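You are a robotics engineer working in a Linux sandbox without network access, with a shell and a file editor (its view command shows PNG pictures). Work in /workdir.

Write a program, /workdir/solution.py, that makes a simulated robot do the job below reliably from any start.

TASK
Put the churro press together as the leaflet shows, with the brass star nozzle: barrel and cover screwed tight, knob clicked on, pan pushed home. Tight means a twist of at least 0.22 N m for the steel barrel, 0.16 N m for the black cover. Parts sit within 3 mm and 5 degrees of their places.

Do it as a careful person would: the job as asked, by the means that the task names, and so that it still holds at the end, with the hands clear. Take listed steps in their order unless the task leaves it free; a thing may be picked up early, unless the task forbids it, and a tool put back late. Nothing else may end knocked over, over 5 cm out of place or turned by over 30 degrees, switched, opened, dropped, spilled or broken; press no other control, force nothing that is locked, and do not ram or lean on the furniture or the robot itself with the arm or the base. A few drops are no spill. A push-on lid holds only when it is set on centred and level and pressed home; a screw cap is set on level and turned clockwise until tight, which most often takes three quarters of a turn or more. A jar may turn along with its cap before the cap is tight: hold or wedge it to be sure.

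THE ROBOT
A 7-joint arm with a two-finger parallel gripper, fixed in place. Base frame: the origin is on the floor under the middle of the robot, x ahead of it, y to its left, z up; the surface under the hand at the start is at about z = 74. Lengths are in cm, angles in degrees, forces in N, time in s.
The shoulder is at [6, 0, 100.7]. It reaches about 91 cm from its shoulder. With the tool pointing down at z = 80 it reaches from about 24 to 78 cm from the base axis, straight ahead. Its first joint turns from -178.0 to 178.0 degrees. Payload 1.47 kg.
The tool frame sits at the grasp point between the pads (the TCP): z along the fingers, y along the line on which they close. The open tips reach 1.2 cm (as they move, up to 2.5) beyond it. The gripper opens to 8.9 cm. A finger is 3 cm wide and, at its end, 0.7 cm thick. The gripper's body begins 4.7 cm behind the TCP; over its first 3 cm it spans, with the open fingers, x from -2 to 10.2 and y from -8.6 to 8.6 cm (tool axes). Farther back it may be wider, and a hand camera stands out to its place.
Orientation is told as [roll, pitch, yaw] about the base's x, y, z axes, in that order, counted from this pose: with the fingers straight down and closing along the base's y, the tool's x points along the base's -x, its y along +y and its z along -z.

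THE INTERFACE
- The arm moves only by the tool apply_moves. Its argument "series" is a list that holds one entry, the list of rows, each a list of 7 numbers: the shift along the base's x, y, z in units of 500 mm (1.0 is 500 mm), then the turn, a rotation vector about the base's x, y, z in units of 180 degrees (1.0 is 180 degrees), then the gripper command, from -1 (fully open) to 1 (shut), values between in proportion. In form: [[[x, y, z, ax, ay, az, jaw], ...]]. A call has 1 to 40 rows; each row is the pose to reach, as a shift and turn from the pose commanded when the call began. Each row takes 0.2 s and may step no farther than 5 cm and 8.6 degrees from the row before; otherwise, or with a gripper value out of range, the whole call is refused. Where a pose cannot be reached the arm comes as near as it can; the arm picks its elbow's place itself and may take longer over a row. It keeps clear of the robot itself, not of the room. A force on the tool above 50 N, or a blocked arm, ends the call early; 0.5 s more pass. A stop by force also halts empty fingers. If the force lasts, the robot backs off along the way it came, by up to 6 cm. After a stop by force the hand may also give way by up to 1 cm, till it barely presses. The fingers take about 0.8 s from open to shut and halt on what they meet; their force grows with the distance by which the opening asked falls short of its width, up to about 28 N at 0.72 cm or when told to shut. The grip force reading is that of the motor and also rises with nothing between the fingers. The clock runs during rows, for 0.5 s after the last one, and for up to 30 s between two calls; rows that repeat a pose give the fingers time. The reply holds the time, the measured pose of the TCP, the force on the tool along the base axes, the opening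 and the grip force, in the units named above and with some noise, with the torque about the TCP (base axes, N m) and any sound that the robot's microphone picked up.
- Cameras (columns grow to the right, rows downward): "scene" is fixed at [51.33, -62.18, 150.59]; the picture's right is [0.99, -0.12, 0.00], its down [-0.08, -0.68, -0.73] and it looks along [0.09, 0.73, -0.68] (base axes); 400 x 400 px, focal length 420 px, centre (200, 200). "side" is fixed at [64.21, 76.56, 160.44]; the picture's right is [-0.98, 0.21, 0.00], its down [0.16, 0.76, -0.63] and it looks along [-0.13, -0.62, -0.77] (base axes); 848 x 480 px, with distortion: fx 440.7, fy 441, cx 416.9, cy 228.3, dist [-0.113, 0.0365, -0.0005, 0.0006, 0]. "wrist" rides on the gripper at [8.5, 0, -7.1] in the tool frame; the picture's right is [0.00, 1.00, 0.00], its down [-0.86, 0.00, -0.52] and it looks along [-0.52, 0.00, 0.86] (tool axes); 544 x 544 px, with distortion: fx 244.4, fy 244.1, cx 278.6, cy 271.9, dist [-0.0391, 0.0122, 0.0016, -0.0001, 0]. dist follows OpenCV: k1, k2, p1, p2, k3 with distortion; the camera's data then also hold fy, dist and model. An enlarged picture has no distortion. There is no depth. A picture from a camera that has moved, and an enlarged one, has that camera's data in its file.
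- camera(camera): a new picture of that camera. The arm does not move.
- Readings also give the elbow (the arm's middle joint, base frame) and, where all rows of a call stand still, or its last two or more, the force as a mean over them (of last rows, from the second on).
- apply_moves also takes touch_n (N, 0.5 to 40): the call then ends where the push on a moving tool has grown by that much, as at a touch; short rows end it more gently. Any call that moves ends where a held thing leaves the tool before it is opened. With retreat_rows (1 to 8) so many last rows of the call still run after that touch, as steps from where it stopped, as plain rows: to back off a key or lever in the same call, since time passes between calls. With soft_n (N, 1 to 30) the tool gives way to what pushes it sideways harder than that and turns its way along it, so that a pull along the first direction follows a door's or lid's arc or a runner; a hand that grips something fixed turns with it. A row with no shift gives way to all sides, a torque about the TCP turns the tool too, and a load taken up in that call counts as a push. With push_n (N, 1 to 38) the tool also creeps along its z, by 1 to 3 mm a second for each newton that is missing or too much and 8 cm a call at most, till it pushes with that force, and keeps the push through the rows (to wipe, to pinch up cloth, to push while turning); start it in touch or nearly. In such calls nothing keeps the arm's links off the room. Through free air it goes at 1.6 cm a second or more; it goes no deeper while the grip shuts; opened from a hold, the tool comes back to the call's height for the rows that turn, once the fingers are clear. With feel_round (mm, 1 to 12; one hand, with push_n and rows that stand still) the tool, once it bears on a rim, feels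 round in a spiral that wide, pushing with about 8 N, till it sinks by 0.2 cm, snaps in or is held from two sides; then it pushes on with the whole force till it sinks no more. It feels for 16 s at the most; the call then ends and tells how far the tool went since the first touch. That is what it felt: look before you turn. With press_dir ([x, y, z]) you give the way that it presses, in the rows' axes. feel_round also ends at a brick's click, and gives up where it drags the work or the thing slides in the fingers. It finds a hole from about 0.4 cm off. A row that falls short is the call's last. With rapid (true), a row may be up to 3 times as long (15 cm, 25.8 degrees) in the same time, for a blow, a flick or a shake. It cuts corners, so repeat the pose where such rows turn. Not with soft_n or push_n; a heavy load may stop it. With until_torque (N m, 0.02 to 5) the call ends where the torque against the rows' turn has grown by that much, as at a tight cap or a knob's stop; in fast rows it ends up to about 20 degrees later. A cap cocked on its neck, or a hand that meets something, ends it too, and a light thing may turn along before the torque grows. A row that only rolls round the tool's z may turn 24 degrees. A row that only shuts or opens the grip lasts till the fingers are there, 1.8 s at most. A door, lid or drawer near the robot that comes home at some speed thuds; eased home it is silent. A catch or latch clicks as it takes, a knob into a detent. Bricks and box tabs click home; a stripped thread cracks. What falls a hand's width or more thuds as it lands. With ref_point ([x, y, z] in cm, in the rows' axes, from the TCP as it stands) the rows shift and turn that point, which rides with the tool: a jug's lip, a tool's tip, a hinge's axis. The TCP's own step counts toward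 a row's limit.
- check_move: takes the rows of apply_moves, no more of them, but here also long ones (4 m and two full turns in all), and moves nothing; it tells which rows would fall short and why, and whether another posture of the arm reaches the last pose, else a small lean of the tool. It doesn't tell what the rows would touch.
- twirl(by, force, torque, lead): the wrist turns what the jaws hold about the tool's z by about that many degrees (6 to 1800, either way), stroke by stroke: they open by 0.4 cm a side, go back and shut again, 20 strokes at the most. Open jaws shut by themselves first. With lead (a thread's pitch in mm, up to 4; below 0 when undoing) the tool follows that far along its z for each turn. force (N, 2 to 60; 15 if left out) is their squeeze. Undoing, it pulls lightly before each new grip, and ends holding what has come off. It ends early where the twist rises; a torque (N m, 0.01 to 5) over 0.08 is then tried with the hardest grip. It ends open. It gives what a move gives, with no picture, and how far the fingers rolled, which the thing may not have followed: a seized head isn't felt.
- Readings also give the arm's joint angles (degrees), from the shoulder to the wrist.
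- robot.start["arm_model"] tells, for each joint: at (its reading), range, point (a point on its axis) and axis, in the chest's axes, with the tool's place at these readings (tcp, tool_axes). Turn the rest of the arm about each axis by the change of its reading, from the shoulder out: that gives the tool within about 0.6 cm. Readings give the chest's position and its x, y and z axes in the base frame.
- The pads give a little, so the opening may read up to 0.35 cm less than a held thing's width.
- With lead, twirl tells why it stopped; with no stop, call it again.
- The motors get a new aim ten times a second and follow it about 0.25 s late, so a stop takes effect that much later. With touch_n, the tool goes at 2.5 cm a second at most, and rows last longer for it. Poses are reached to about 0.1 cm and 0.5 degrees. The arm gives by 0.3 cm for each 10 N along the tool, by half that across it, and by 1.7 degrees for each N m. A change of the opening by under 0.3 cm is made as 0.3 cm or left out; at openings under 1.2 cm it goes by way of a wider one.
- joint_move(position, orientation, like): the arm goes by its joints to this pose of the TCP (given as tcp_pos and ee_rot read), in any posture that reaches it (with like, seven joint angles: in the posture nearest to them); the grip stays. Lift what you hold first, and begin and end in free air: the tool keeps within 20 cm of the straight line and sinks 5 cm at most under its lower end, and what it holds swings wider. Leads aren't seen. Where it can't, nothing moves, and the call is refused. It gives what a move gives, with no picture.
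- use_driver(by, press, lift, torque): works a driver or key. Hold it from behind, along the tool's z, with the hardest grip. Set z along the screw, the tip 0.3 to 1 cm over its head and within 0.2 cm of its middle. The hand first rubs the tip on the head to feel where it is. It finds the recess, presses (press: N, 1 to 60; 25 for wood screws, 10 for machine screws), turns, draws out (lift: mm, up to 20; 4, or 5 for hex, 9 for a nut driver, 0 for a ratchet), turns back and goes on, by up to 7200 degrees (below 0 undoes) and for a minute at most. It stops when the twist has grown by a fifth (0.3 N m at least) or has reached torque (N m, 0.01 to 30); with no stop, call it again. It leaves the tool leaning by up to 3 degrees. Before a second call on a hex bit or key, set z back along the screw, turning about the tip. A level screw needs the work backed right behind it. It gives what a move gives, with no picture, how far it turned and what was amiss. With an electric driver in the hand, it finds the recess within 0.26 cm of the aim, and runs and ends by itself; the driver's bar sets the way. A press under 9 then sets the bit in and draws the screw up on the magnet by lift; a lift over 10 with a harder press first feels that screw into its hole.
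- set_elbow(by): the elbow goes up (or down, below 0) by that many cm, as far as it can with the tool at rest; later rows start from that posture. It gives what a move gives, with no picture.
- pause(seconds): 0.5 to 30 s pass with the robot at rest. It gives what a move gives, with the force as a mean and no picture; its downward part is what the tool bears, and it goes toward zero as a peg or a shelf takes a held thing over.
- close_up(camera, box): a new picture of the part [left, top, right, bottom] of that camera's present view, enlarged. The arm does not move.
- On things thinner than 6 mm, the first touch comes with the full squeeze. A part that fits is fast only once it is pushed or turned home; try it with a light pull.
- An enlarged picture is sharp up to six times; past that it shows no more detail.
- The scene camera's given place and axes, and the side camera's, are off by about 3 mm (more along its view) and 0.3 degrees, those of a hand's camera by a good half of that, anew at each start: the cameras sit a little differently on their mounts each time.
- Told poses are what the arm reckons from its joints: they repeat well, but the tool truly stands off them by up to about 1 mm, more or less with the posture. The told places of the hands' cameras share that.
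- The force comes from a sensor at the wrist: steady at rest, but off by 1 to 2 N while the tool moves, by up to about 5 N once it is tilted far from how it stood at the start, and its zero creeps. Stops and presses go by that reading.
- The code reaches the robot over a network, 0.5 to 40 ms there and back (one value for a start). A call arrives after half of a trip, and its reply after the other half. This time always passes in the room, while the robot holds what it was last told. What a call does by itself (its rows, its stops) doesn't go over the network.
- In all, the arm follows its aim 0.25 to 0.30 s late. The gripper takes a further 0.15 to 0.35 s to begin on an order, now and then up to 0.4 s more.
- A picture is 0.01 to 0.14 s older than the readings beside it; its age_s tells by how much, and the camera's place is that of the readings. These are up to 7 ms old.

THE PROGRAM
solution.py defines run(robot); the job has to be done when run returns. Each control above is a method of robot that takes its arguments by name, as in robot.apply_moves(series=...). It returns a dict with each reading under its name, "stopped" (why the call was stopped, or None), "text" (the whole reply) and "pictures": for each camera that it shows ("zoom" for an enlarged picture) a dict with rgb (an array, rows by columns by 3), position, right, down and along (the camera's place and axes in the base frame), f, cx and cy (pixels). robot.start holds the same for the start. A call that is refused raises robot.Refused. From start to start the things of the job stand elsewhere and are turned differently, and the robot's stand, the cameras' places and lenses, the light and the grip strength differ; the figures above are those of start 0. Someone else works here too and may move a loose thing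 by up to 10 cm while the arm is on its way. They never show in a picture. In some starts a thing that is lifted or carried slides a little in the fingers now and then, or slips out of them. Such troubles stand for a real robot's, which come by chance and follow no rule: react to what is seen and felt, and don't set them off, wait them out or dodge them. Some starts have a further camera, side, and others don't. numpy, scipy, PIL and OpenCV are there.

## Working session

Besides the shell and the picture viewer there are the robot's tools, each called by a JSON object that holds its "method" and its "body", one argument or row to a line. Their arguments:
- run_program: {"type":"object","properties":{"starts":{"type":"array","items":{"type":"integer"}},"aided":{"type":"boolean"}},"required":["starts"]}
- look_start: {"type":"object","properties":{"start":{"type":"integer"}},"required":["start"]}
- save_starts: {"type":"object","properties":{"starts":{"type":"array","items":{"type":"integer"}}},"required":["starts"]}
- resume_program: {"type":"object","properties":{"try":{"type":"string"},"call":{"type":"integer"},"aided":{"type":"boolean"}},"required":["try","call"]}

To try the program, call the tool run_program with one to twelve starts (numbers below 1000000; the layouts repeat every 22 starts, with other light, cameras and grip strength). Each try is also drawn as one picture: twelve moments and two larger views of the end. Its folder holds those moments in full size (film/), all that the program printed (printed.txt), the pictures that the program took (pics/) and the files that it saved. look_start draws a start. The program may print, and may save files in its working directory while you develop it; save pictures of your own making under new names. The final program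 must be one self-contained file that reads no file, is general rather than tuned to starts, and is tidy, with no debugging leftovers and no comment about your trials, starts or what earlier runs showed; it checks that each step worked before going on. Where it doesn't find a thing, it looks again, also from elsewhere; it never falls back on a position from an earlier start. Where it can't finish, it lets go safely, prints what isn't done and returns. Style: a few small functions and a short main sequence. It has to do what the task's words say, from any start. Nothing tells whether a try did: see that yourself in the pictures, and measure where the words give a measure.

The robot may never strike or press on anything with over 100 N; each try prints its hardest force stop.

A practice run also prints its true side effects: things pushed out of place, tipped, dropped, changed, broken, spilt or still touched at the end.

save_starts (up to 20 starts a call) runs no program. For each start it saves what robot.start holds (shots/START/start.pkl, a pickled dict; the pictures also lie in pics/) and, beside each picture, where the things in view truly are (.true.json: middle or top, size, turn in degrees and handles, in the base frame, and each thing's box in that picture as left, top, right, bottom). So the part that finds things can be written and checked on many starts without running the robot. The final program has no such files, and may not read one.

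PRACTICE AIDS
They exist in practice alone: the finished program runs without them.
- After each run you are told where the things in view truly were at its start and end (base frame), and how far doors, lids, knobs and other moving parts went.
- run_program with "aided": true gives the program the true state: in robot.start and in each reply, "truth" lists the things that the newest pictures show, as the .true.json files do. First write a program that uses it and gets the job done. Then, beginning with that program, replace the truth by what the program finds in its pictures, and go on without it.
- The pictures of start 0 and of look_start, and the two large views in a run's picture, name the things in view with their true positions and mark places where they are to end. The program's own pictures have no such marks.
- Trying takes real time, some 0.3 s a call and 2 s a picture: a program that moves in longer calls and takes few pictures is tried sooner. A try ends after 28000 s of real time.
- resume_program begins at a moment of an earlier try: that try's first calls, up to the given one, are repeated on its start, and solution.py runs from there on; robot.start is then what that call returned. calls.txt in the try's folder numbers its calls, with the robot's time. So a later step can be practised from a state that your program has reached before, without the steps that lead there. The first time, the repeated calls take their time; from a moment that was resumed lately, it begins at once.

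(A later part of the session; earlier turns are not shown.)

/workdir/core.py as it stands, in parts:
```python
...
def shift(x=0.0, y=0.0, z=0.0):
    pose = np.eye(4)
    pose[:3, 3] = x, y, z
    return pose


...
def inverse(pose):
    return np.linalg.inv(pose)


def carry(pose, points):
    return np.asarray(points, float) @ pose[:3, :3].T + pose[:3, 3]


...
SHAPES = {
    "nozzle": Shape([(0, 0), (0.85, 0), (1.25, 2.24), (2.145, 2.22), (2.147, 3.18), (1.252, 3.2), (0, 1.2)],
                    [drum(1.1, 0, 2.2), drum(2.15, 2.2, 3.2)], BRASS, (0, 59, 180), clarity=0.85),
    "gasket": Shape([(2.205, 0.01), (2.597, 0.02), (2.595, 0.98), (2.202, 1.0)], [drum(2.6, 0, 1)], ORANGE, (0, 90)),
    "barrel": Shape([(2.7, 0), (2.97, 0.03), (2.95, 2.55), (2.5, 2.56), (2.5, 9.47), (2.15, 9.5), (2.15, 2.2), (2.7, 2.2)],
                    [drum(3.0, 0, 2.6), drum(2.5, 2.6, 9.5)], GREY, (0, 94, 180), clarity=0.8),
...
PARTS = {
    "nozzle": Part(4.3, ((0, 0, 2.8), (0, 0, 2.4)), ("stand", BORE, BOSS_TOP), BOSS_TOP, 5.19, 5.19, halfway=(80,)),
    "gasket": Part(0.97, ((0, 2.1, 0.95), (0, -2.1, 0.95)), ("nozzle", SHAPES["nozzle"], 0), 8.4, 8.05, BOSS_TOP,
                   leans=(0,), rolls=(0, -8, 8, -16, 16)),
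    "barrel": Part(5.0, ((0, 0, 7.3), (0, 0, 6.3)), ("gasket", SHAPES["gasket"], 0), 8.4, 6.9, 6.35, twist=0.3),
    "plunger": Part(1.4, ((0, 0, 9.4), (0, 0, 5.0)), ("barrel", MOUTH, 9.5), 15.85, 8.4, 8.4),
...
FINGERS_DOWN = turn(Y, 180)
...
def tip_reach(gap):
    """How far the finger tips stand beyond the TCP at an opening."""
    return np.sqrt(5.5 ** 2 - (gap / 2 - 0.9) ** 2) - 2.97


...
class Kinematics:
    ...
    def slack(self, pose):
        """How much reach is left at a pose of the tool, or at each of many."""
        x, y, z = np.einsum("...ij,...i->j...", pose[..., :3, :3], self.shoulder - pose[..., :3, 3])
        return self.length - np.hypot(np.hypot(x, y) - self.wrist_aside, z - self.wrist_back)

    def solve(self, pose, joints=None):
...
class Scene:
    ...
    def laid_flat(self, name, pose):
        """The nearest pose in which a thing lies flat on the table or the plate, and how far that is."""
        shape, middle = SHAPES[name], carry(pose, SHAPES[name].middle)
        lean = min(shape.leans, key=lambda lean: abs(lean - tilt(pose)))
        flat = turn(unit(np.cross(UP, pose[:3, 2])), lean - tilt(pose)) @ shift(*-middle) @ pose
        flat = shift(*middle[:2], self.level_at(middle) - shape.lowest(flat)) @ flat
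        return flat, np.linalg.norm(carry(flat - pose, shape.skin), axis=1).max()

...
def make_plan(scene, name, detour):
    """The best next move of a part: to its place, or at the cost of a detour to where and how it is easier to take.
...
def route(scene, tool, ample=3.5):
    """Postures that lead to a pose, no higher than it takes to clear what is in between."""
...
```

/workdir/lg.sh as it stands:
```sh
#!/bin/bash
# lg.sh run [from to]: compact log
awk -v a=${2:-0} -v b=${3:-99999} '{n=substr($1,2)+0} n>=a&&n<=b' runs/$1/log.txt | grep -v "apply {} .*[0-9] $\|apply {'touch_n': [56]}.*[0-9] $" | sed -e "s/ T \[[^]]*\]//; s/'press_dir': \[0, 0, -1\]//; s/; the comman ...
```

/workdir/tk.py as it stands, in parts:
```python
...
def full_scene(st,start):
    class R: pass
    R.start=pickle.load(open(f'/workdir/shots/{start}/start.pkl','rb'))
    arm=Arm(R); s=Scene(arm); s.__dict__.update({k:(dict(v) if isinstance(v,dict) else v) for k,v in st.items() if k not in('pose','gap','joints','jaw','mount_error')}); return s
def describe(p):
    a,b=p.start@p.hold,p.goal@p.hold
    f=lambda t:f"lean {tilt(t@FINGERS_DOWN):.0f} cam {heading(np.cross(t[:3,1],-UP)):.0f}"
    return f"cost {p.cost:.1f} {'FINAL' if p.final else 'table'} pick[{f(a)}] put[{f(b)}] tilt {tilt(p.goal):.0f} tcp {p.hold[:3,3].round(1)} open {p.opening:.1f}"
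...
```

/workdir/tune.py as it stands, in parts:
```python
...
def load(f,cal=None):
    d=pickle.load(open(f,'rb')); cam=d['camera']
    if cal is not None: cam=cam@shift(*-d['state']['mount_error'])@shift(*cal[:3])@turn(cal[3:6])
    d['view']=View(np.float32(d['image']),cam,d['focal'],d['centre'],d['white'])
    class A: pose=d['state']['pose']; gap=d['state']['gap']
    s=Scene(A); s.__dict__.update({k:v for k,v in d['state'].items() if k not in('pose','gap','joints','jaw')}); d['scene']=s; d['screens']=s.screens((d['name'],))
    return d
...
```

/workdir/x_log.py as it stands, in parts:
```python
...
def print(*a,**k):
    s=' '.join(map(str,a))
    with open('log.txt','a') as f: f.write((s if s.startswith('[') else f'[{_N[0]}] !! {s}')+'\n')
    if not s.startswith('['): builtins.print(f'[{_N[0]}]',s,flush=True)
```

{"method": "run_program", "body": {
  "starts": [17,20,22,23,24,25]
}}

```text
start 17: the program ran to its end; ended at 1005 s after 505 calls; force stops 0; side effects: none; picture: runs/039_start17/film.png
truly, at the start (base frame, cm): brass star nozzle middle [69.8, 27.0, 75.6], turned -98.0 degrees; orange gasket middle [64.7, -11.8, 74.5], turned 163.0 degrees; white plunger middle [78.8, 15.6, 80.5], turned 121.0 degrees; wooden palm disc middle [51.6, -7.2, 74.7], turned -78.0 degrees; steel drip pan middle [66.4, -35.9, 74.9], turned 160.0 degrees; steel barrel middle [65.3, 42.0, 76.8], turned -177.0 degrees; black cover middle [76.2, -12.3, 74.8], turned 89.0 degrees; red knob middle [76.2, 9.2, 75.1], turned -175.0 degrees; plain steel nozzle middle [58.0, 23.2, 76.0], turned -90.0 degrees; nozzle block middle [58.0, 27.0, 75.3], turned -90.0 degrees
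truly, at the end (base frame, cm): brass star nozzle middle [66.0, 5.0, 80.8], turned -74.0 degrees; orange gasket middle [66.0, 5.0, 81.9], turned 178.0 degrees; white plunger middle [66.1, 5.0, 88.9], turned 102.0 degrees; wooden palm disc middle [66.0, 5.0, 93.6], turned -106.0 degrees; steel drip pan middle [64.0, 5.0, 75.5], turned -90.0 degrees; steel barrel middle [66.0, 5.0, 85.1], turned 104.0 degrees; black cover middle [66.0, 5.0, 89.6], turned 103.0 degrees; red knob middle [66.1, 5.0, 95.5], turned 167.0 degrees; plain steel nozzle middle [58.0, 23.2, 76.0], turned -90.0 degrees; nozzle block middle [58.0, 27.0, 75.3], turned -90.0 degrees
[50] Setback: the arm was stopped on its way: the held thing left the tool; the commanded pose is now the measured one.
[198] Setback: the arm was stopped on its way: the held thing left the tool; the commanded pose is now the measured one.
[234] Setback: the arm was stopped on its way: the held thing left the tool; the commanded pose is now the measured one.
[505] The churro press is put together.

start 20: the program ran to its end; ended at 1261 s after 636 calls; force stops 0; side effects: none; picture: runs/039_start20/film.png
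truly, at the start (base frame, cm): brass star nozzle middle [65.1, 9.1, 76.2], turned -67.0 degrees; orange gasket middle [83.8, 9.9, 74.5], turned -9.0 degrees; white plunger middle [50.3, 2.6, 80.5], turned -107.0 degrees; wooden palm disc middle [54.6, -12.5, 74.7], turned 133.0 degrees; steel drip pan middle [59.8, -32.2, 74.9], turned -105.0 degrees; steel barrel middle [47.4, 21.7, 76.8], turned -131.0 degrees; black cover middle [76.7, -6.4, 74.8], turned 141.0 degrees; red knob middle [79.1, -17.9, 75.1], turned 127.0 degrees
truly, at the end (base frame, cm): brass star nozzle middle [70.9, 9.9, 80.8], turned -51.0 degrees; orange gasket middle [71.0, 9.9, 81.9], turned -32.0 degrees; white plunger middle [71.0, 9.9, 88.9], turned -89.0 degrees; wooden palm disc middle [71.1, 10.0, 93.6], turned 163.0 degrees; steel drip pan middle [69.0, 10.0, 75.5], turned 90.0 degrees; steel barrel middle [71.0, 10.0, 85.1], turned -165.0 degrees; black cover middle [71.0, 10.0, 89.6], turned 162.0 degrees; red knob middle [71.0, 9.9, 95.5], turned 157.0 degrees; plain steel nozzle middle [63.0, 28.2, 76.0], turned -90.0 degrees; nozzle block middle [63.0, 32.0, 75.3], turned -90.0 degrees
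[117] Setback: the gasket has slipped out.
[192] Setback: the fingers missed the gasket.
[229] Setback: the fingers missed the gasket.
[583] Setback: the arm was stopped on its way: the held thing left the tool; the commanded pose is now the measured one.
[636] The churro press is put together.

start 22: the program ran to its end; ended at 883 s after 463 calls; force stops 0; side effects: none; picture: runs/039_start22/film.png
truly, at the start (base frame, cm): brass star nozzle middle [55.3, 50.2, 75.6], turned 137.0 degrees; orange gasket middle [76.7, 12.5, 74.5], turned 154.0 degrees; white plunger middle [59.1, -27.2, 80.5], turned -50.0 degrees; wooden palm disc middle [55.0, 19.8, 74.7], turned 4.0 degrees; steel drip pan middle [55.4, -7.2, 74.9], turned -111.0 degrees; steel barrel middle [70.1, 24.2, 76.8], turned -139.0 degrees; black cover middle [68.2, -5.4, 74.8], turned -55.0 degrees; red knob middle [48.1, 19.0, 75.1], turned -101.0 degrees; plain steel nozzle middle [58.0, 28.2, 76.0], turned -90.0 degrees; nozzle block middle [58.0, 32.0, 75.3], turned -90.0 degrees
truly, at the end (base frame, cm): brass star nozzle middle [66.0, 9.9, 80.8], turned 109.0 degrees; orange gasket middle [66.1, 10.0, 81.9], turned 120.0 degrees; white plunger middle [66.0, 10.0, 88.9], turned -78.0 degrees; wooden palm disc middle [66.0, 10.0, 93.6], turned -66.0 degrees; steel drip pan middle [64.0, 10.0, 75.5], turned 91.0 degrees; steel barrel middle [66.0, 10.0, 85.1], turned -165.0 degrees; black cover middle [66.0, 10.0, 89.6], turned -61.0 degrees; red knob middle [66.0, 10.0, 95.5], turned -100.0 degrees; plain steel nozzle middle [58.0, 28.2, 76.0], turned -90.0 degrees; nozzle block middle [58.0, 32.0, 75.3], turned -90.0 degrees
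[194] Setback: the arm was stopped on its way: the held thing left the tool; the commanded pose is now the measured one.
[238] Setback: the plunger has slipped.
[463] The churro press is put together.

start 23: the program ran to its end; ended at 1150 s after 574 calls; force stops 0; side effects: none; picture: runs/039_start23/film.png
truly, at the start (base frame, cm): brass star nozzle middle [47.3, 22.4, 75.6], turned -85.0 degrees; orange gasket middle [81.3, 12.5, 74.5], turned 65.0 degrees; white plunger middle [53.8, 6.1, 80.5], turned 155.0 degrees; wooden palm disc middle [82.0, 21.2, 74.7], turned -84.0 degrees; steel drip pan middle [68.6, -1.8, 74.9], turned 93.0 degrees; steel barrel middle [74.4, 37.8, 76.8], turned 72.0 degrees; black cover middle [45.1, -6.0, 74.8], turned -82.0 degrees; red knob middle [65.6, -25.8, 75.1], turned 30.0 degrees
truly, at the end (base frame, cm): brass star nozzle middle [71.0, 14.9, 80.8], turned -103.0 degrees; orange gasket middle [71.0, 15.0, 81.9], turned 132.0 degrees; white plunger middle [71.1, 15.0, 88.9], turned 170.0 degrees; wooden palm disc middle [71.0, 15.0, 93.6], turned -136.0 degrees; steel drip pan middle [69.0, 15.0, 75.5], turned 90.0 degrees; steel barrel middle [71.0, 15.0, 85.1], turned 109.0 degrees; black cover middle [71.0, 15.0, 89.6], turned -52.0 degrees; red knob middle [71.1, 15.0, 95.5], turned 60.0 degrees; plain steel nozzle middle [63.0, 33.2, 76.0], turned -90.0 degrees; nozzle block middle [63.0, 37.0, 75.3], turned -90.0 degrees
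[451] Setback: the arm was stopped on its way: the held thing left the tool; the commanded pose is now the measured one.
[489] Setback: the pan has slipped.
[526] Setback: the arm was stopped on its way: the held thing left the tool; the commanded pose is now the measured one.
[574] The churro press is put together.

start 24: the program ran to its end; ended at 895 s after 441 calls; force stops 0; side effects: none; picture: runs/039_start24/film.png
truly, at the start (base frame, cm): brass star nozzle middle [79.7, 27.8, 75.6], turned 100.0 degrees; orange gasket middle [81.6, 9.3, 74.5], turned 123.0 degrees; white plunger middle [63.7, -20.1, 80.5], turned -114.0 degrees; wooden palm disc middle [53.1, -16.8, 74.7], turned 164.0 degrees; steel drip pan middle [47.7, -36.3, 74.9], turned 115.0 degrees; steel barrel middle [68.1, 15.3, 76.8], turned 159.0 degrees; black cover middle [40.8, -17.9, 74.8], turned -37.0 degrees; red knob middle [48.6, 2.6, 75.1], turned -76.0 degrees; plain steel nozzle middle [58.0, 18.2, 76.0], turned -90.0 degrees; nozzle block middle [58.0, 22.0, 75.3], turned -90.0 degrees
truly, at the end (base frame, cm): brass star nozzle middle [65.9, -0.1, 80.8], turned 45.0 degrees; orange gasket middle [66.0, 0.0, 81.9], turned -165.0 degrees; white plunger middle [66.0, 0.0, 88.9], turned -100.0 degrees; wooden palm disc middle [66.0, 0.0, 93.6], turned 177.0 degrees; steel drip pan middle [64.0, -0.1, 75.5], turned 90.0 degrees; steel barrel middle [66.0, 0.0, 85.1], turned 168.0 degrees; black cover middle [66.0, 0.0, 89.6], turned -7.0 degrees; red knob middle [66.0, 0.0, 95.5], turned -79.0 degrees; plain steel nozzle middle [58.0, 18.2, 76.0], turned -90.0 degrees; nozzle block middle [58.0, 22.0, 75.3], turned -90.0 degrees
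[49] Setback: the arm was stopped on its way: the held thing left the tool; the commanded pose is now the measured one.
[441] The churro press is put together.

start 25: the program ran to its end; ended at 1175 s after 609 calls; force stops 0; side effects: none; picture: runs/039_start25/film.png
truly, at the start (base frame, cm): brass star nozzle middle [46.9, 23.0, 75.6], turned -72.0 degrees; orange gasket middle [65.1, 50.1, 74.5], turned 46.0 degrees; white plunger middle [69.3, 24.2, 80.5], turned -170.0 degrees; wooden palm disc middle [44.2, -6.0, 74.7], turned 124.0 degrees; steel drip pan middle [68.3, -6.6, 74.9], turned 16.0 degrees; steel barrel middle [65.4, 36.4, 76.8], turned -91.0 degrees; black cover middle [79.4, 1.5, 74.8], turned 79.0 degrees; red knob middle [59.3, -23.3, 75.1], turned 157.0 degrees
truly, at the end (base frame, cm): brass star nozzle middle [66.0, 10.0, 80.8], turned -86.0 degrees; orange gasket middle [66.1, 10.0, 81.9], turned -64.0 degrees; white plunger middle [66.0, 10.0, 88.9], turned -170.0 degrees; wooden palm disc middle [66.0, 10.0, 93.6], turned 151.0 degrees; steel drip pan middle [64.0, 10.0, 75.5], turned -90.0 degrees; steel barrel middle [66.0, 10.0, 85.1], turned -59.0 degrees; black cover middle [66.0, 10.0, 89.6], turned 74.0 degrees; red knob middle [66.0, 10.0, 95.5], turned -173.0 degrees; plain steel nozzle middle [58.0, 28.2, 76.0], turned -90.0 degrees; nozzle block middle [58.0, 32.0, 75.3], turned -90.0 degrees
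[161] Setback: the arm was stopped on its way: the held thing left the tool; the commanded pose is now the measured one.
[204] Setback: the arm was stopped on its way: the held thing left the tool; the commanded pose is now the measured one.
[229] Setback: no clear way for the arm.
[246] Setback: no clear way for the arm.
[263] Setback: no clear way for the arm.
[290] Setback: the arm was stopped on its way: the held thing left the tool; the commanded pose is now the measured one.
[609] The churro press is put together.
```

```bash
cd /workdir && ./lg.sh 039_start20 80 300 | cut -c1-200
```

```text
[81] measure nozzle 1.14 at [65.19 9.13 74.6 ] d [-0.05 -0.03 -0. ] 
[86] apply {'touch_n': 15} [65.2 9.12 82.37] F [-0.1 -0.1 -1.4] gap 4.24 27.7 
[86] == fit nozzle cpu 117 t 199.2
[90] measure nozzle held 1.00 at [67.3 8.9 83.43] d [ 0.02 0.06 -0.02] turn [-0.25 0.58 0. ]
[91] measure stand 1.09 at [71.15 9.98 81.39] d [ 0. -0.01 0. ] 
[95] apply {'touch_n': 4} [71.19 10.03 83.98] F [ 0.5 -0.3 0. ] gap 4.24 27.7 TOUCH
[95] set_on foot [ 0.05 -0.02 5.19]
[98] measure nozzle 1.00 at [71.11 9.98 79.19] d [-0.06 -0.01 -0. ] turn [ 0.13 -0.69 -0.05]
[98] == move gasket cpu 118 t 214.2
[105] inspect gasket 0.81 mid [83.97 9.89 74.49] tilt 0 moved [-0.21 0.43 -0. ] was 0
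[105] PLAN gasket cost 11.5 final False from [83.9 9.81 74.71] tilt 16 pick[lean 16 cam -45] put[lean 0 cam 42] goal [40. 36. 73.99] tcp [ 0. -2.1 3.01] open 1.8
[112] measure gasket 1.03 at [84. 9.9 73.99] d [ 0.03 0.01 -0. ] 
[117] apply {'touch_n': 15} [81.94 7.75 80.1 ] F [-0.2 -0.8 -0.2] gap 0.0 20.7 the held thing left the tool
[117] !! Setback: the gasket has slipped out.
[118] pause {'seconds': 1.5} [81.94 7.75 80.08] F [-0.1 -0.9 -0.2] gap 0.0 20.1 
[118] == move gasket cpu 119 t 239.9
[123] search gasket False [(0.55, 83.0, 11.0), (0.55, 83.0, 11.0)]
[128] search gasket False [(0.8, 83.0, 11.0), (0.8, 83.0, 11.0)]
[128] STOCK {'gasket': (82.7, 10.6, 0, 0.8)}
[130] POSTURE [ 7.11 26.62 1.12 115.14 31.95 -11.42 -35.03] [ 8.2 26.3 -2. 116.2 20.8 -11.1 -24. ]
[141] POSTURE [ 9.3 34.56 -1.48 106.9 0.7 -14.81 0.52] [ 7.3 34.7 3.5 106.4 13.9 -15. -13.4]
[148] STUDY gasket 0.82 spot [82.76 10.57 74.49] mid [82.77 10.6 74.37] tilt 0 low -0.12 off 0.12 views 3
[148] PLAN gasket NONE
[148] PUSH gasket (array([82.85, 14.68, 77.2 ]), array([82.85, 9.68, 77.2 ]), 30, 45)
[155] apply {'touch_n': 4} [82.83 14.72 77.2 ] F [-0.2 -1. -0.6] gap 0.0 22.4 
[156] apply {'touch_n': 8} [82.79 10.6 77.16] F [-0.4 -1. -0.2] gap 0.0 22.7 TOUCH
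[157] == move gasket cpu 128 t 305.2
[164] POSTURE [ 2.58 26.06 3.83 116.09 33.85 -11.68 -37.77] [ 3.3 25.6 0.7 117.8 19.8 -11.7 -24.4]
[174] POSTURE [ 7.06 34.01 -1.88 107.96 -0.73 -15.26 1.82] [ 5.5 34. 2.1 107.7 10. -15.1 -9.3]
[181] STUDY gasket 0.81 spot [82.72 7.34 74.46] mid [82.59 7.24 74.36] tilt 0 low -0.14 off 0.14 views 3
[181] PLAN gasket cost 14.2 final False from [82.49 7.21 74.71] tilt 16 pick[lean 16 cam -75] put[lean 0 cam 42] goal [40. 36. 73.99] tcp [0. 2.1 2.76] open 2.6
[186] measure gasket 1.06 at [82.53 7.24 73.99] d [-0.06 0. -0. ] 
[192] !! Setback: the fingers missed the gasket.
[193] pause {'seconds': 1.5} [82.62 7.18 81.82] F [ 0. -0.2 -0.2] gap 2.6 0.1 
[193] == move gasket cpu 135 t 361.4
[211] POSTURE [ 6.64 33.73 -1.54 108.41 -0.95 -15.41 1.82] [ 5.4 33.7 1.8 108.2 8.8 -15.3 -8.1]
[218] STUDY gasket 0.83 spot [82.53 7.24 74.49] mid [82.59 7.24 74.36] tilt 0 low -0.13 off 0.13 views 3
[218] PLAN gasket cost 16.4 final False from [82.49 7.24 74.71] tilt 16 pick[lean 16 cam 90] put[lean 0 cam 12] goal [40. 36. 73.99] tcp [ 0. -2.1 2.76] open 2.6
[223] measure gasket 1.05 at [82.57 7.26 73.99] d [-0.02 0.02 -0. ] turn [ 0. -0. 0.14]
[229] !! Setback: the fingers missed the gasket.
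[230] pause {'seconds': 1.5} [82.57 7.34 81.81] F [ 0.1 -0.2 0.1] gap 2.6 0.0 
[230] == move gasket cpu 142 t 420.2
[248] POSTURE [ 6.89 33.72 -1.83 108.2 -1.02 -15.13 2.03] [ 4.5 33.9 4.1 107.8 14.6 -15.4 -14.1]
[254] STUDY gasket 0.83 spot [82.57 7.26 74.49] mid [82.59 7.25 74.36] tilt 0 low -0.13 off 0.14 views 3
[254] PLAN gasket cost 18.4 final False from [82.57 7.24 74.35] tilt 8 pick[lean 8 cam 120] put[lean 0 cam 72] goal [40. 36. 73.99] tcp [0. 2.1 3.01] open 2.6
[262] measure gasket 1.04 at [82.58 7.26 73.99] d [-0.01 0. -0. ] 
[267] apply {'touch_n': 15} [80.44 6.05 80.03] F [-0.1 -0.2 -0.3] gap 0.88 27.7 
[274] measure gasket held 0.75 at [40.22 36.11 77.86] d [0.18 0.19 0.14] turn [ 4.01 -2.53 0.01]
[275] SLID? gasket 0.95 d [0.05 0.18 0.45] turn [ 6.85 -0.94 0.01]
[276] apply {'touch_n': 4} [37.49 36.76 77.92] F [ 0.2 -0.1 0.3] gap 0.88 27.9 
[277] apply {'touch_n': 3} [37.55 36.8 77.05] F [-0.1 0. 0.1] gap 0.88 27.9 TOUCH
[279] == move gasket cpu 151 t 497.1
[292] STUDY gasket 0.81 spot [40. 36. 74.49] mid [39.97 36.09 74.39] tilt 0 low -0.11 off 0.11 views 3
[292] PLAN gasket cost 1.8 final True from [39.97 36.09 73.99] tilt 0 pick[lean 0 cam 15] put[lean 0 cam 15] goal [71.15 9.99 82.05] tcp [0. 2.1 3.01] open 2.6
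[297] measure gasket 1.06 at [39.96 36.1 73.99] d [-0. 0.01 -0. ] turn [ 0. -0. 0.06]
```

```bash
cd /workdir && ./lg.sh 039_start25 140 335 | cut -c1-200
```

```text
[142] inspect barrel 0.34 mid [65.39 36.49 76.82] tilt 94 moved [-0.15 0.19 -0. ] was 94
[142] PLAN barrel cost 18.4 final False from [65.47 41.23 77.15] tilt 94 pick[lean 28 cam -90] put[lean 70 cam 42] goal [40. 36. 74.] tcp [-1.67 0. 7.37] open 6.6
[150] measure barrel 0.81 at [65.48 41.21 77.15] d [ 0.01 -0.01 -0. ] turn [ 0. -0. -0.]
[155] apply {'touch_n': 15} [65.77 33.75 81.29] F [ 0.3 0.6 -3. ] gap 4.84 27.8 
[161] POSTURE [ 56.49 6.05 -7.46 134.13 20.63 -4.1 38.8 ] [ 65.1 6.3 -18.6 132.7 7.8 0.4 52.6]
[161] joint {} [47.11 41.76 95.03] F [ 0. 0.2 -1.1] gap 1.24 2.5 heard: thud | stopped: the held thing left the tool
[161] !! Setback: the arm was stopped on its way: the held thing left the tool
[162] pause {'seconds': 1.5} [47.2 41.72 95.1 ] F [ 0.4 0. -0.9] gap 0.0 21.1 
[162] == move barrel cpu 46 t 258.2
[165] search barrel False [(0.47, 56.0, 63.0), (0.47, 56.0, 63.0)]
[170] search barrel False [(0.46, 56.0, 63.0), (0.45, 56.0, 63.0)]
[170] STOCK {'barrel': (56.2, 63.5, 94, 0.51)}
[185] STUDY barrel 0.39 spot [56.17 63.47 76.82] mid [56.14 63.51 76.7 ] tilt 93 low -0.13 off 0.20 views 3
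[185] PLAN barrel cost 28.4 final False from [51.43 64.01 77.15] tilt 94 pick[lean 30 cam -7] put[lean 26 cam 117] goal [42.15 31.78 77.15] tcp [-1.16 0. 5.63] open 6.6
[193] measure barrel 0.76 at [51.4 63.93 77.15] d [-0.02 -0.06 -0. ] 
[198] apply {'touch_n': 15} [57.11 63.13 80.93] F [-0.1 0.3 -3.2] gap 5.0 27.8 
[204] POSTURE [ 40.99 19.22 3.65 119.18 45.71 28.51 -79.51] [ 42.6 22.6 4. 115.8 41.4 22.9 -63.2]
[204] joint {} [46.08 45. 84.83] F [1.1 0. 0.3] gap 1.84 2.7 stopped: the held thing left the tool
[204] !! Setback: the arm was stopped on its way: the held thing left the tool
[205] pause {'seconds': 1.5} [45.95 45.07 84.74] F [ 0.6 0.6 -0.5] gap 0.0 22.9 
[205] == move barrel cpu 57 t 326.6
[209] search barrel False [(0.28, 44.0, 49.0), (0.24, 41.0, 54.0)]
[209] search barrel True [(0.28, 44.0, 49.0), (0.24, 41.0, 54.0)]
[212] search barrel False [(0.5, 44.0, 50.0), (0.5, 44.0, 50.0)]
[217] search barrel False [(0.51, 44.0, 50.0), (0.51, 44.0, 50.0)]
[217] STOCK {'barrel': (43.5, 49.7, 94, 0.56)}
[228] STUDY barrel 0.31 spot [43.53 49.61 76.82] mid [43.5 49.67 76.78] tilt 92 low -0.07 off 0.19 views 3
[228] PLAN barrel cost 18.3 final False from [41.46 45.39 77.15] tilt 94 pick[lean 14 cam 64] put[lean 80 cam -33] goal [40. 36. 74.] tcp [-0.78 0. 6.44] open 6.6
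[229] !! Setback: no clear way for the arm.
[230] pause {'seconds': 1.5} [42.31 53.38 96.25] F [ 0.7 0.4 -0.2] gap 6.56 0.0 
[230] == move barrel cpu 71 t 371.4
[245] STUDY barrel 0.32 spot [43.5 49.67 76.82] mid [43.51 49.69 76.78] tilt 93 low -0.06 off 0.15 views 3
[245] PLAN barrel cost 21.9 final False from [41.46 45.42 77.15] tilt 94 pick[lean 14 cam 64] put[lean 80 cam 117] goal [40. 36. 74.] tcp [-0.78 0. 6.44] open 6.6
[246] !! Setback: no clear way for the arm.
[247] pause {'seconds': 1.5} [42.13 53.46 96.29] F [0.3 0.1 0.1] gap 6.64 0.1 
[247] == move barrel cpu 81 t 403.2
[262] STUDY barrel 0.32 spot [43.51 49.69 76.82] mid [43.52 49.68 76.76] tilt 92 low -0.09 off 0.21 views 3
[262] PLAN barrel cost 25.2 final False from [41.47 45.41 77.15] tilt 94 pick[lean 20 cam 65] put[lean 80 cam -33] goal [40. 36. 74.] tcp [-1.15 0. 8.52] open 6.6
[263] !! Setback: no clear way for the arm.
[264] pause {'seconds': 1.5} [42.23 53.5 96.29] F [ 0.3 0.6 -0.3] gap 6.56 0.0 
[264] == move barrel cpu 93 t 436.0
[279] STUDY barrel 0.32 spot [43.52 49.68 76.82] mid [43.51 49.7 76.77] tilt 93 low -0.06 off 0.16 views 3
[279] PLAN barrel cost 28.1 final False from [41.47 45.42 77.15] tilt 94 pick[lean 14 cam 64] put[lean 80 cam -3] goal [40. 36. 74.] tcp [-0.87 0. 5.95] open 6.6
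[284] measure barrel 0.93 at [41.49 45.43 77.15] d [ 0.03 -0. 0. ] 
[289] apply {'touch_n': 15} [44.08 50.79 80.6 ] F [ 0.1 0.3 -2.1] gap 4.92 28.2 
[290] joint {} [44.25 51.12 88.18] F [ 0.1 -0.3 0.2] gap 1.76 2.1 stopped: the held thing left the tool
[290] !! Setback: the arm was stopped on its way: the held thing left the tool
[291] pause {'seconds': 1.5} [44.2 51.09 88.1 ] F [0.2 0. 0.5] gap 0.0 17.0 
[291] == move barrel cpu 104 t 482.1
[296] search barrel False [(0.44, 46.0, 52.0), (0.24, 43.0, 56.0)]
[302] search barrel False [(0.53, 46.0, 52.0), (0.53, 46.0, 52.0)]
[302] STOCK {'barrel': (45.9, 51.8, 94, 0.59)}
[313] STUDY barrel 0.31 spot [45.84 51.75 76.82] mid [45.87 51.8 76.76] tilt 92 low -0.10 off 0.21 views 3
[313] PLAN barrel cost 34.1 final False from [43.61 47.64 77.15] tilt 94 pick[lean 6 cam 62] put[lean 6 cam -33] goal [36.03 38.58 77.15] tcp [-0.78 0. 7.16] open 6.6
[317] measure barrel 0.78 at [43.63 47.68 77.15] d [ 0.03 0.04 -0. ] turn [ 0. -0. -0.17]
[322] apply {'touch_n': 15} [47.03 53.96 80.44] F [ 0.1 0.7 -2.4] gap 4.96 27.5 
[328] measure barrel held 1.02 at [36. 38.71 81.08] d [-0.11 -0.07 0.03] turn [ 0.04 0.21 -0.06]
[329] apply {'touch_n': 4} [42.07 34.51 78.25] F [ 0.1 -0.2 -2.4] gap 4.96 27.7 
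[330] apply {'touch_n': 3} [42.08 34.58 77.48] F [ 0. 0. -2.3] gap 4.96 28.1 TOUCH
[332] == move barrel cpu 116 t 549.6
```

```bash
cd /workdir && for d in runs/03[0-9]_start*; do if [ -f $d/log.txt ]; then echo "$d $(grep -c '== move' $d/log.txt) moves, drops $(grep -v '!!' $d/log.txt | grep -c 'left the tool') slid $(grep -c 'SLID' $d/log.txt)"; fi; done; grep -h "PLAN gasket.*tilt \(16\|8\) " runs/0[23]*/log.txt | wc -l
```

```text
runs/030_start0 9 moves, drops 1 slid 0
runs/030_start1 16 moves, drops 1 slid 0
runs/031_start2 10 moves, drops 1 slid 0
runs/031_start3 9 moves, drops 1 slid 0
runs/031_start4 5 moves, drops 2 slid 0
runs/031_start5 13 moves, drops 1 slid 0
runs/031_start6 12 moves, drops 1 slid 0
runs/031_start7 9 moves, drops 1 slid 0
runs/032_start10 11 moves, drops 1 slid 0
runs/032_start11 9 moves, drops 1 slid 0
runs/032_start3 16 moves, drops 3 slid 0
runs/032_start4 12 moves, drops 1 slid 0
runs/032_start5 10 moves, drops 1 slid 0
runs/032_start7 12 moves, drops 1 slid 0
runs/032_start8 10 moves, drops 1 slid 0
runs/032_start9 10 moves, drops 1 slid 0
runs/033_start3 0 moves, drops 0 slid 0
runs/034_start12 10 moves, drops 1 slid 2
runs/034_start13 10 moves, drops 0 slid 1
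runs/034_start14 21 moves, drops 5 slid 6
runs/034_start15 11 moves, drops 2 slid 3
runs/034_start16 10 moves, drops 1 slid 0
runs/034_start17 16 moves, drops 1 slid 0
runs/034_start18 17 moves, drops 4 slid 0
runs/034_start19 11 moves, drops 1 slid 3
runs/034_start20 15 moves, drops 1 slid 2
runs/034_start21 13 moves, drops 1 slid 0
runs/035_start0 0 moves, drops 0 slid 0
runs/035_start1 0 moves, drops 1 slid 0
runs/035_start11 0 moves, drops 0 slid 0
runs/035_start12 0 moves, drops 0 slid 0
runs/035_start2 0 moves, drops 0 slid 0
runs/035_start5 0 moves, drops 0 slid 0
runs/035_start6 0 moves, drops 0 slid 0
runs/035_start7 0 moves, drops 2 slid 0
runs/035_start8 0 moves, drops 1 slid 0
runs/035_start9 0 moves, drops 0 slid 0
runs/036_start14 16 moves, drops 4 slid 4
runs/036_start16 14 moves, drops 2 slid 4
runs/036_start17 21 moves, drops 5 slid 1
runs/036_start18 10 moves, drops 1 slid 1
runs/036_start20 13 moves, drops 2 slid 15
runs/036_start21 10 moves, drops 1 slid 1
runs/038_start14 0 moves, drops 0 slid 0
runs/039_start17 13 moves, drops 4 slid 1
runs/039_start20 16 moves, drops 2 slid 1
runs/039_start22 12 moves, drops 2 slid 6
runs/039_start23 16 moves, drops 3 slid 4
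runs/039_start24 12 moves, drops 2 slid 2
runs/039_start25 18 moves, drops 4 slid 1
19
```

```bash
cd /workdir && cat tk.py | head -40; cat t1.py | head -40; ls runs/039_start25 | head -30
```

```text
from td import *
def full_scene(st,start):
    class R: pass
    R.start=pickle.load(open(f'/workdir/shots/{start}/start.pkl','rb'))
    arm=Arm(R); s=Scene(arm); s.__dict__.update({k:(dict(v) if isinstance(v,dict) else v) for k,v in st.items() if k not in('pose','gap','joints','jaw','mount_error')}); return s
def describe(p):
    a,b=p.start@p.hold,p.goal@p.hold
    f=lambda t:f"lean {tilt(t@FINGERS_DOWN):.0f} cam {heading(np.cross(t[:3,1],-UP)):.0f}"
    return f"cost {p.cost:.1f} {'FINAL' if p.final else 'table'} pick[{f(a)}] put[{f(b)}] tilt {tilt(p.goal):.0f} tcp {p.hold[:3,3].round(1)} open {p.opening:.1f}"
def one(f):
    d=pickle.load(open(f,'rb')); name=d['name']; st=int(f.split('/')[3][9:]); s=full_scene(d['closeups'][0]['state'],st); s.shunned=[]
    p=pickle.load(open(f.replace('drop_','fit_'),'rb')); sh=SHAPES[name]
    if sh.two_faced and tilt(p)>90: p=p@about(sh.middle,turn(X,180))
    flat,off=s.laid_flat(name,p); s.loose[name]=flat if off<0.3 else shift(z=max(0,TABLE-sh.lowest(p)))@p
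    t0=time.time()
    try: r=describe(make_plan(s,name,6))
    except Setback as e: r='XXXX '+str(e)
    return f"{st:2} {name:7} at {carry(inverse(s.stand),carry(p,sh.middle)).round(1)} t{tilt(p):.0f} off {off:.2f} {r} {time.time()-t0:.0f}s"
if __name__=='__main__':
    with Pool(2) as P:
        for l in P.imap(one,[f for f in FILES if len(sys.argv)<2 or any(k in f for k in sys.argv[1:])]): print(l,flush=True)
from tk import *
def show(s,name):
    t0=time.time(); pl=make_plan(s,name,6); t1=time.time(); p=make_push(s,name)
    print(name,carry(s.loose[name],SHAPES[name].middle).round(1),'plan',pl.hold is not None,None if p is None else (p[0][:3,3].round(1),(p[1]-p[0])[:3,3].round(1),round(tilt(p[0]@FINGERS_DOWN)),round(heading(np.cross(p[0][:3,1],-UP)))),f'{t1-t0:.0f}s {time.time()-t1:.0f}s')
for f in ['/workdir/runs/035_start7/drop_plunger.pkl','/workdir/runs/035_start2/drop_pan.pkl','/workdir/runs/035_start2/drop_knob.pkl']:
    d=pickle.load(open(f,'rb')); name=d['name']; st=int(f.split('/')[3][9:]); s=full_scene(d['closeups'][0]['state'],st); s.shunned=[]
    p=pickle.load(open(f.replace('drop_','fit_'),'rb')); sh=SHAPES[name]
    flat,off=s.laid_flat(name,p); s.loose[name]=flat if off<0.3 else shift(z=max(0,TABLE-sh.lowest(p)))@p
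    show(s,name)
s=full_scene(pickle.load(open('runs/036_start17/s435.pkl','rb')),17); print(s.loose['pan'][:3,0]); show(s,'pan')
calls.txt
film
film.png
i035.pkl
i035_nozzle.jpg
i066.pkl
i066_gasket.jpg
i142.pkl
i142_barrel.jpg
i414.pkl
i414_plunger.jpg
i445.pkl
i445_cover.jpg
i515.pkl
i515_disc.jpg
i543.pkl
i543_knob.jpg
i577.pkl
i577_pan.jpg
log.txt
m016.pkl
m016_stand.jpg
m019.pkl
m019_stand.jpg
m022.pkl
m022_stand.jpg
m025.pkl
m025_stand.jpg
m030.pkl
m030_stand.jpg
```

```bash
cd /workdir && grep -h 'left the tool' runs/036_start18/log.txt runs/036_start21/log.txt runs/039_start24/log.txt runs/034_start16/log.txt runs/032_start8/log.txt| cut -c1-250; ./lg.sh 036_start21 | grep -B6 -A4 'left the tool'
```

```text
[81] apply {} [66.03  9.82 86.34] F [ 0.  -0.4  0.1] T [ 0.06 -0.01  0.  ] gap 3.81 0.1 stopped in row 3: the held thing left the tool; the commanded pose is now the measured one
[80] apply {} [66.12  0.03 86.35] F [-0.2  0.1  0.1] T [-0.02 -0.03  0.  ] gap 3.79 0.0 stopped in row 3: the held thing left the tool; the commanded pose is now the measured one
[49] joint {} [60.99 -1.27 88.17] F [-0.2 -0.3  0. ] T [ 0.05 -0.03  0.01] gap 1.55 1.4 stopped: the held thing left the tool; the commanded pose is now the measured one
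[49] !! Setback: the arm was stopped on its way: the held thing left the tool; the commanded pose is now the measured one.
[171] apply {} [66.    0.13 86.22] F [ 0.2 -0.5 -0.8] T [0.06 0.04 0.01] gap 3.81 0.0 stopped in row 3: the held thing left the tool; the commanded pose is now the measured one
[83] apply {} [65.9  10.14 86.01] F [ 0.  -0.2  0.3] T [0.03 0.   0.  ] gap 3.73 0.0 stopped in row 3: the held thing left the tool; the commanded pose is now the measured one
[95] apply {} [70.9  15.02 86.  ] F [0.1 0.1 0.1] T [-0.01  0.01 -0.01] gap 3.77 0.0 stopped in row 3: the held thing left the tool; the commanded pose is now the measured one
[71] apply {'touch_n': 4} [66.04 2.08 85.41] F [-0.1 0. 0.4] gap 0.89 28.2 TOUCH
[72] apply {'push_n': 6, , 'feel_round': 3} [65.95 1.95 84.93] F [-1.1 3.8 7.6] gap 0.89 27.9 went: [-0.12, -0.12, -0.13]
[72] set_on foot [-0.04 -0.19 7.9 ]
[77] apply {'touch_n': 3} [66.2 0.04 85.38] F [-0.7 -0.2 0.8] gap 3.79 0.0 TOUCH
[78] apply {'push_n': 10, } [66.32 0.06 85.16] F [-2.9 0.4 9.5] gap 3.84 0.7 
[79] apply {'push_n': 20, } [66.33 0.06 84.83] F [-7.5 0.7 20.8] gap 3.92 3.5 
[80] apply {} [66.12 0.03 86.35] F [-0.2 0.1 0.1] gap 3.79 0.0 the held thing left the tool
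[83] measure gasket 0.95 at [66.24 -0.1 81.43] d [ 0.07 -0.11 0.04] turn [ 0.17 -0.56 -0. ]
[83] == move barrel cpu 40 t 156.8
[87] inspect barrel 0.48 mid [67.2 26.93 76.82] tilt 94 moved [-0.16 -0.27 0. ] was 94
[87] PLAN barrel cost 12.7 final False from [68.85 22.49 77.15] tilt 94 pick[lean 34 cam 110] put[lean 60 cam 39] goal [42. 34. 74.] tcp [-0.69 0. 6.7 ] open 6.6
```

```bash
cd /workdir && cat > t6.py <<'E'
from tk import *
d=pickle.load(open('runs/039_start25/r228.pkl','rb')); st=d['state']; s=full_scene(st,25)
s.arm.reading=dict(s.arm.reading); s.arm.reading['joint angles']=list(st['joints']); p=st['pose']
s.arm.reading['tcp_pos']=p[:3,3]; s.arm.reading['ee_rot']=Rotation.from_matrix((p@inverse(FINGERS_DOWN))[:3,:3]).as_euler('xyz',degrees=True); s.arm.reading['finger_gap']=6.6
name='barrel'; flat,off=s.laid_flat(name,d['fit']); s.loose[name]=flat
pl=make_plan(s,name,10); print(describe(pl))
part=PARTS[name]
depth = min(tip_reach(part.width) - carry(inverse(pl.hold), SHAPES[name].skin)[:, 2].min(), 5)
tool=pl.start@pl.hold@shift(z=-depth-2.5); k=s.arm.kinematics
print(st['joints'],k.solve(tool),k.solve(pl.start@pl.hold),k.slack(tool),tool[:3,3])
print(route(s,tool))
E
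python3 t6.py
```

```text
cost 18.3 table pick[lean 14 cam 64] put[lean 80 cam -33] tilt 0 tcp [-0.8  0.   6.4] open 6.6
[ 52.6  31.2   1.   76.6   7.5  67.  -57.7] None [54.18  60.445 -0.162 54.395 -2.249 78.97  -9.614] 0.10386295707324678 [45.006 52.756 84.293]
None
```

```bash
cd /workdir && for f in runs/0[23]*/log.txt; do awk -v f=$f '/PLAN (gasket|pan).*tilt (16|8) /{print f, $0; n=1; next} n&&/!!|== move|== fit/{print "      ->", $0; n=0}' $f; done | sed 's/runs.//; s/.log.txt//; s/put\[.*tcp/tcp/' | cut -c1-170
```

```text
029_start1 [133] PLAN gasket cost 3.8 final True from [81.47 12.48 74.35] tilt 8 pick[lean 8 cam -45] tcp [ 0.   -2.1   3.01] open 2.6
      -> [143] == fit gasket cpu 30 t 151.9
030_start1 [76] PLAN gasket cost 3.8 final True from [81.45 12.45 74.27] tilt 8 pick[lean 8 cam -45] tcp [ 0.   -2.1   3.01] open 2.6
      -> [87] == fit gasket cpu 23 t 129.4
031_start2 [54] PLAN gasket cost 3.0 final True from [81.79  9.38 74.28] tilt 8 pick[lean 8 cam -60] tcp [ 0.   -2.1   3.01] open 2.6
      -> [65] == fit gasket cpu 40 t 133.6
031_start5 [348] PLAN pan cost 9.3 final True from [ 60.08 -15.91  74.26] tilt 8 pick[lean 50 cam -12] tcp [-3.73  0.    2.85] open 7.0
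      -> [359] == fit pan cpu 76 t 740.7
032_start10 [46] PLAN gasket cost 2.7 final True from [72.12 36.14 74.35] tilt 8 pick[lean 8 cam 90] tcp [0.   2.1  3.01] open 2.6
      -> [57] == fit gasket cpu 30 t 96.7
032_start3 [48] PLAN gasket cost 3.3 final True from [64.99 50.02 74.35] tilt 8 pick[lean 8 cam 120] tcp [0.   2.1  3.01] open 2.6
      -> [59] == fit gasket cpu 34 t 105.6
032_start8 [66] PLAN gasket cost 2.7 final True from [79.31  1.11 74.35] tilt 8 pick[lean 8 cam 60] tcp [0.   2.1  3.01] open 2.6
      -> [77] == fit gasket cpu 32 t 119.5
034_start19 [44] PLAN gasket cost 2.6 final True from [78.66  7.36 74.35] tilt 8 pick[lean 8 cam 45] tcp [0.   2.1  3.01] open 2.6
      -> [55] == fit gasket cpu 27 t 91.6
034_start20 [67] PLAN gasket cost 5.7 final True from [83.91  9.78 74.71] tilt 16 pick[lean 16 cam -45] tcp [ 0.   -2.1   3.01] open 1.8
      -> [79] !! Setback: the fingers missed the gasket.
034_start20 [85] PLAN gasket cost 6.1 final True from [84.9   9.2  74.71] tilt 16 pick[lean 16 cam 120] tcp [0.   2.1  3.01] open 1.8
      -> [96] == fit gasket cpu 31 t 137.7
035_start1 [93] PLAN gasket cost 3.8 final True from [81.41 12.48 74.35] tilt 8 pick[lean 8 cam -45] tcp [ 0.   -2.1   3.01] open 2.6
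      -> [183] !! disc the disc has slipped out
035_start2 [102] PLAN gasket cost 3.0 final True from [81.79  9.38 74.35] tilt 8 pick[lean 8 cam -60] tcp [ 0.   -2.1   3.01] open 2.6
036_start20 [83] PLAN gasket cost 5.7 final True from [83.93  9.8  74.71] tilt 16 pick[lean 16 cam -45] tcp [ 0.   -2.1   3.01] open 1.8
      -> [94] == fit gasket cpu 41 t 150.2
039_start20 [105] PLAN gasket cost 11.5 final False from [83.9   9.81 74.71] tilt 16 pick[lean 16 cam -45] tcp [ 0.   -2.1   3.01] open 1.8
      -> [117] !! Setback: the gasket has slipped out.
039_start20 [181] PLAN gasket cost 14.2 final False from [82.49  7.21 74.71] tilt 16 pick[lean 16 cam -75] tcp [0.   2.1  2.76] open 2.6
      -> [192] !! Setback: the fingers missed the gasket.
039_start20 [218] PLAN gasket cost 16.4 final False from [82.49  7.24 74.71] tilt 16 pick[lean 16 cam 90] tcp [ 0.   -2.1   2.76] open 2.6
      -> [229] !! Setback: the fingers missed the gasket.
039_start20 [254] PLAN gasket cost 18.4 final False from [82.57  7.24 74.35] tilt 8 pick[lean 8 cam 120] tcp [0.   2.1  3.01] open 2.6
      -> [279] == move gasket cpu 151 t 497.1
039_start23 [95] PLAN gasket cost 9.4 final False from [81.1  12.53 74.35] tilt 8 pick[lean 8 cam -45] tcp [ 0.   -2.1   3.01] open 2.6
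      -> [119] == move gasket cpu 32 t 182.8
039_start24 [104] PLAN gasket cost 8.9 final False from [81.57  9.38 74.35] tilt 8 pick[lean 8 cam -60] tcp [ 0.   -2.1   3.01] open 2.6
      -> [129] == move gasket cpu 51 t 215.3
039_start25 [66] PLAN gasket cost 9.4 final False from [65.05 50.21 74.35] tilt 8 pick[lean 8 cam 120] tcp [0.   2.1  3.01] open 2.6
      -> [90] == move gasket cpu 31 t 144.1
```

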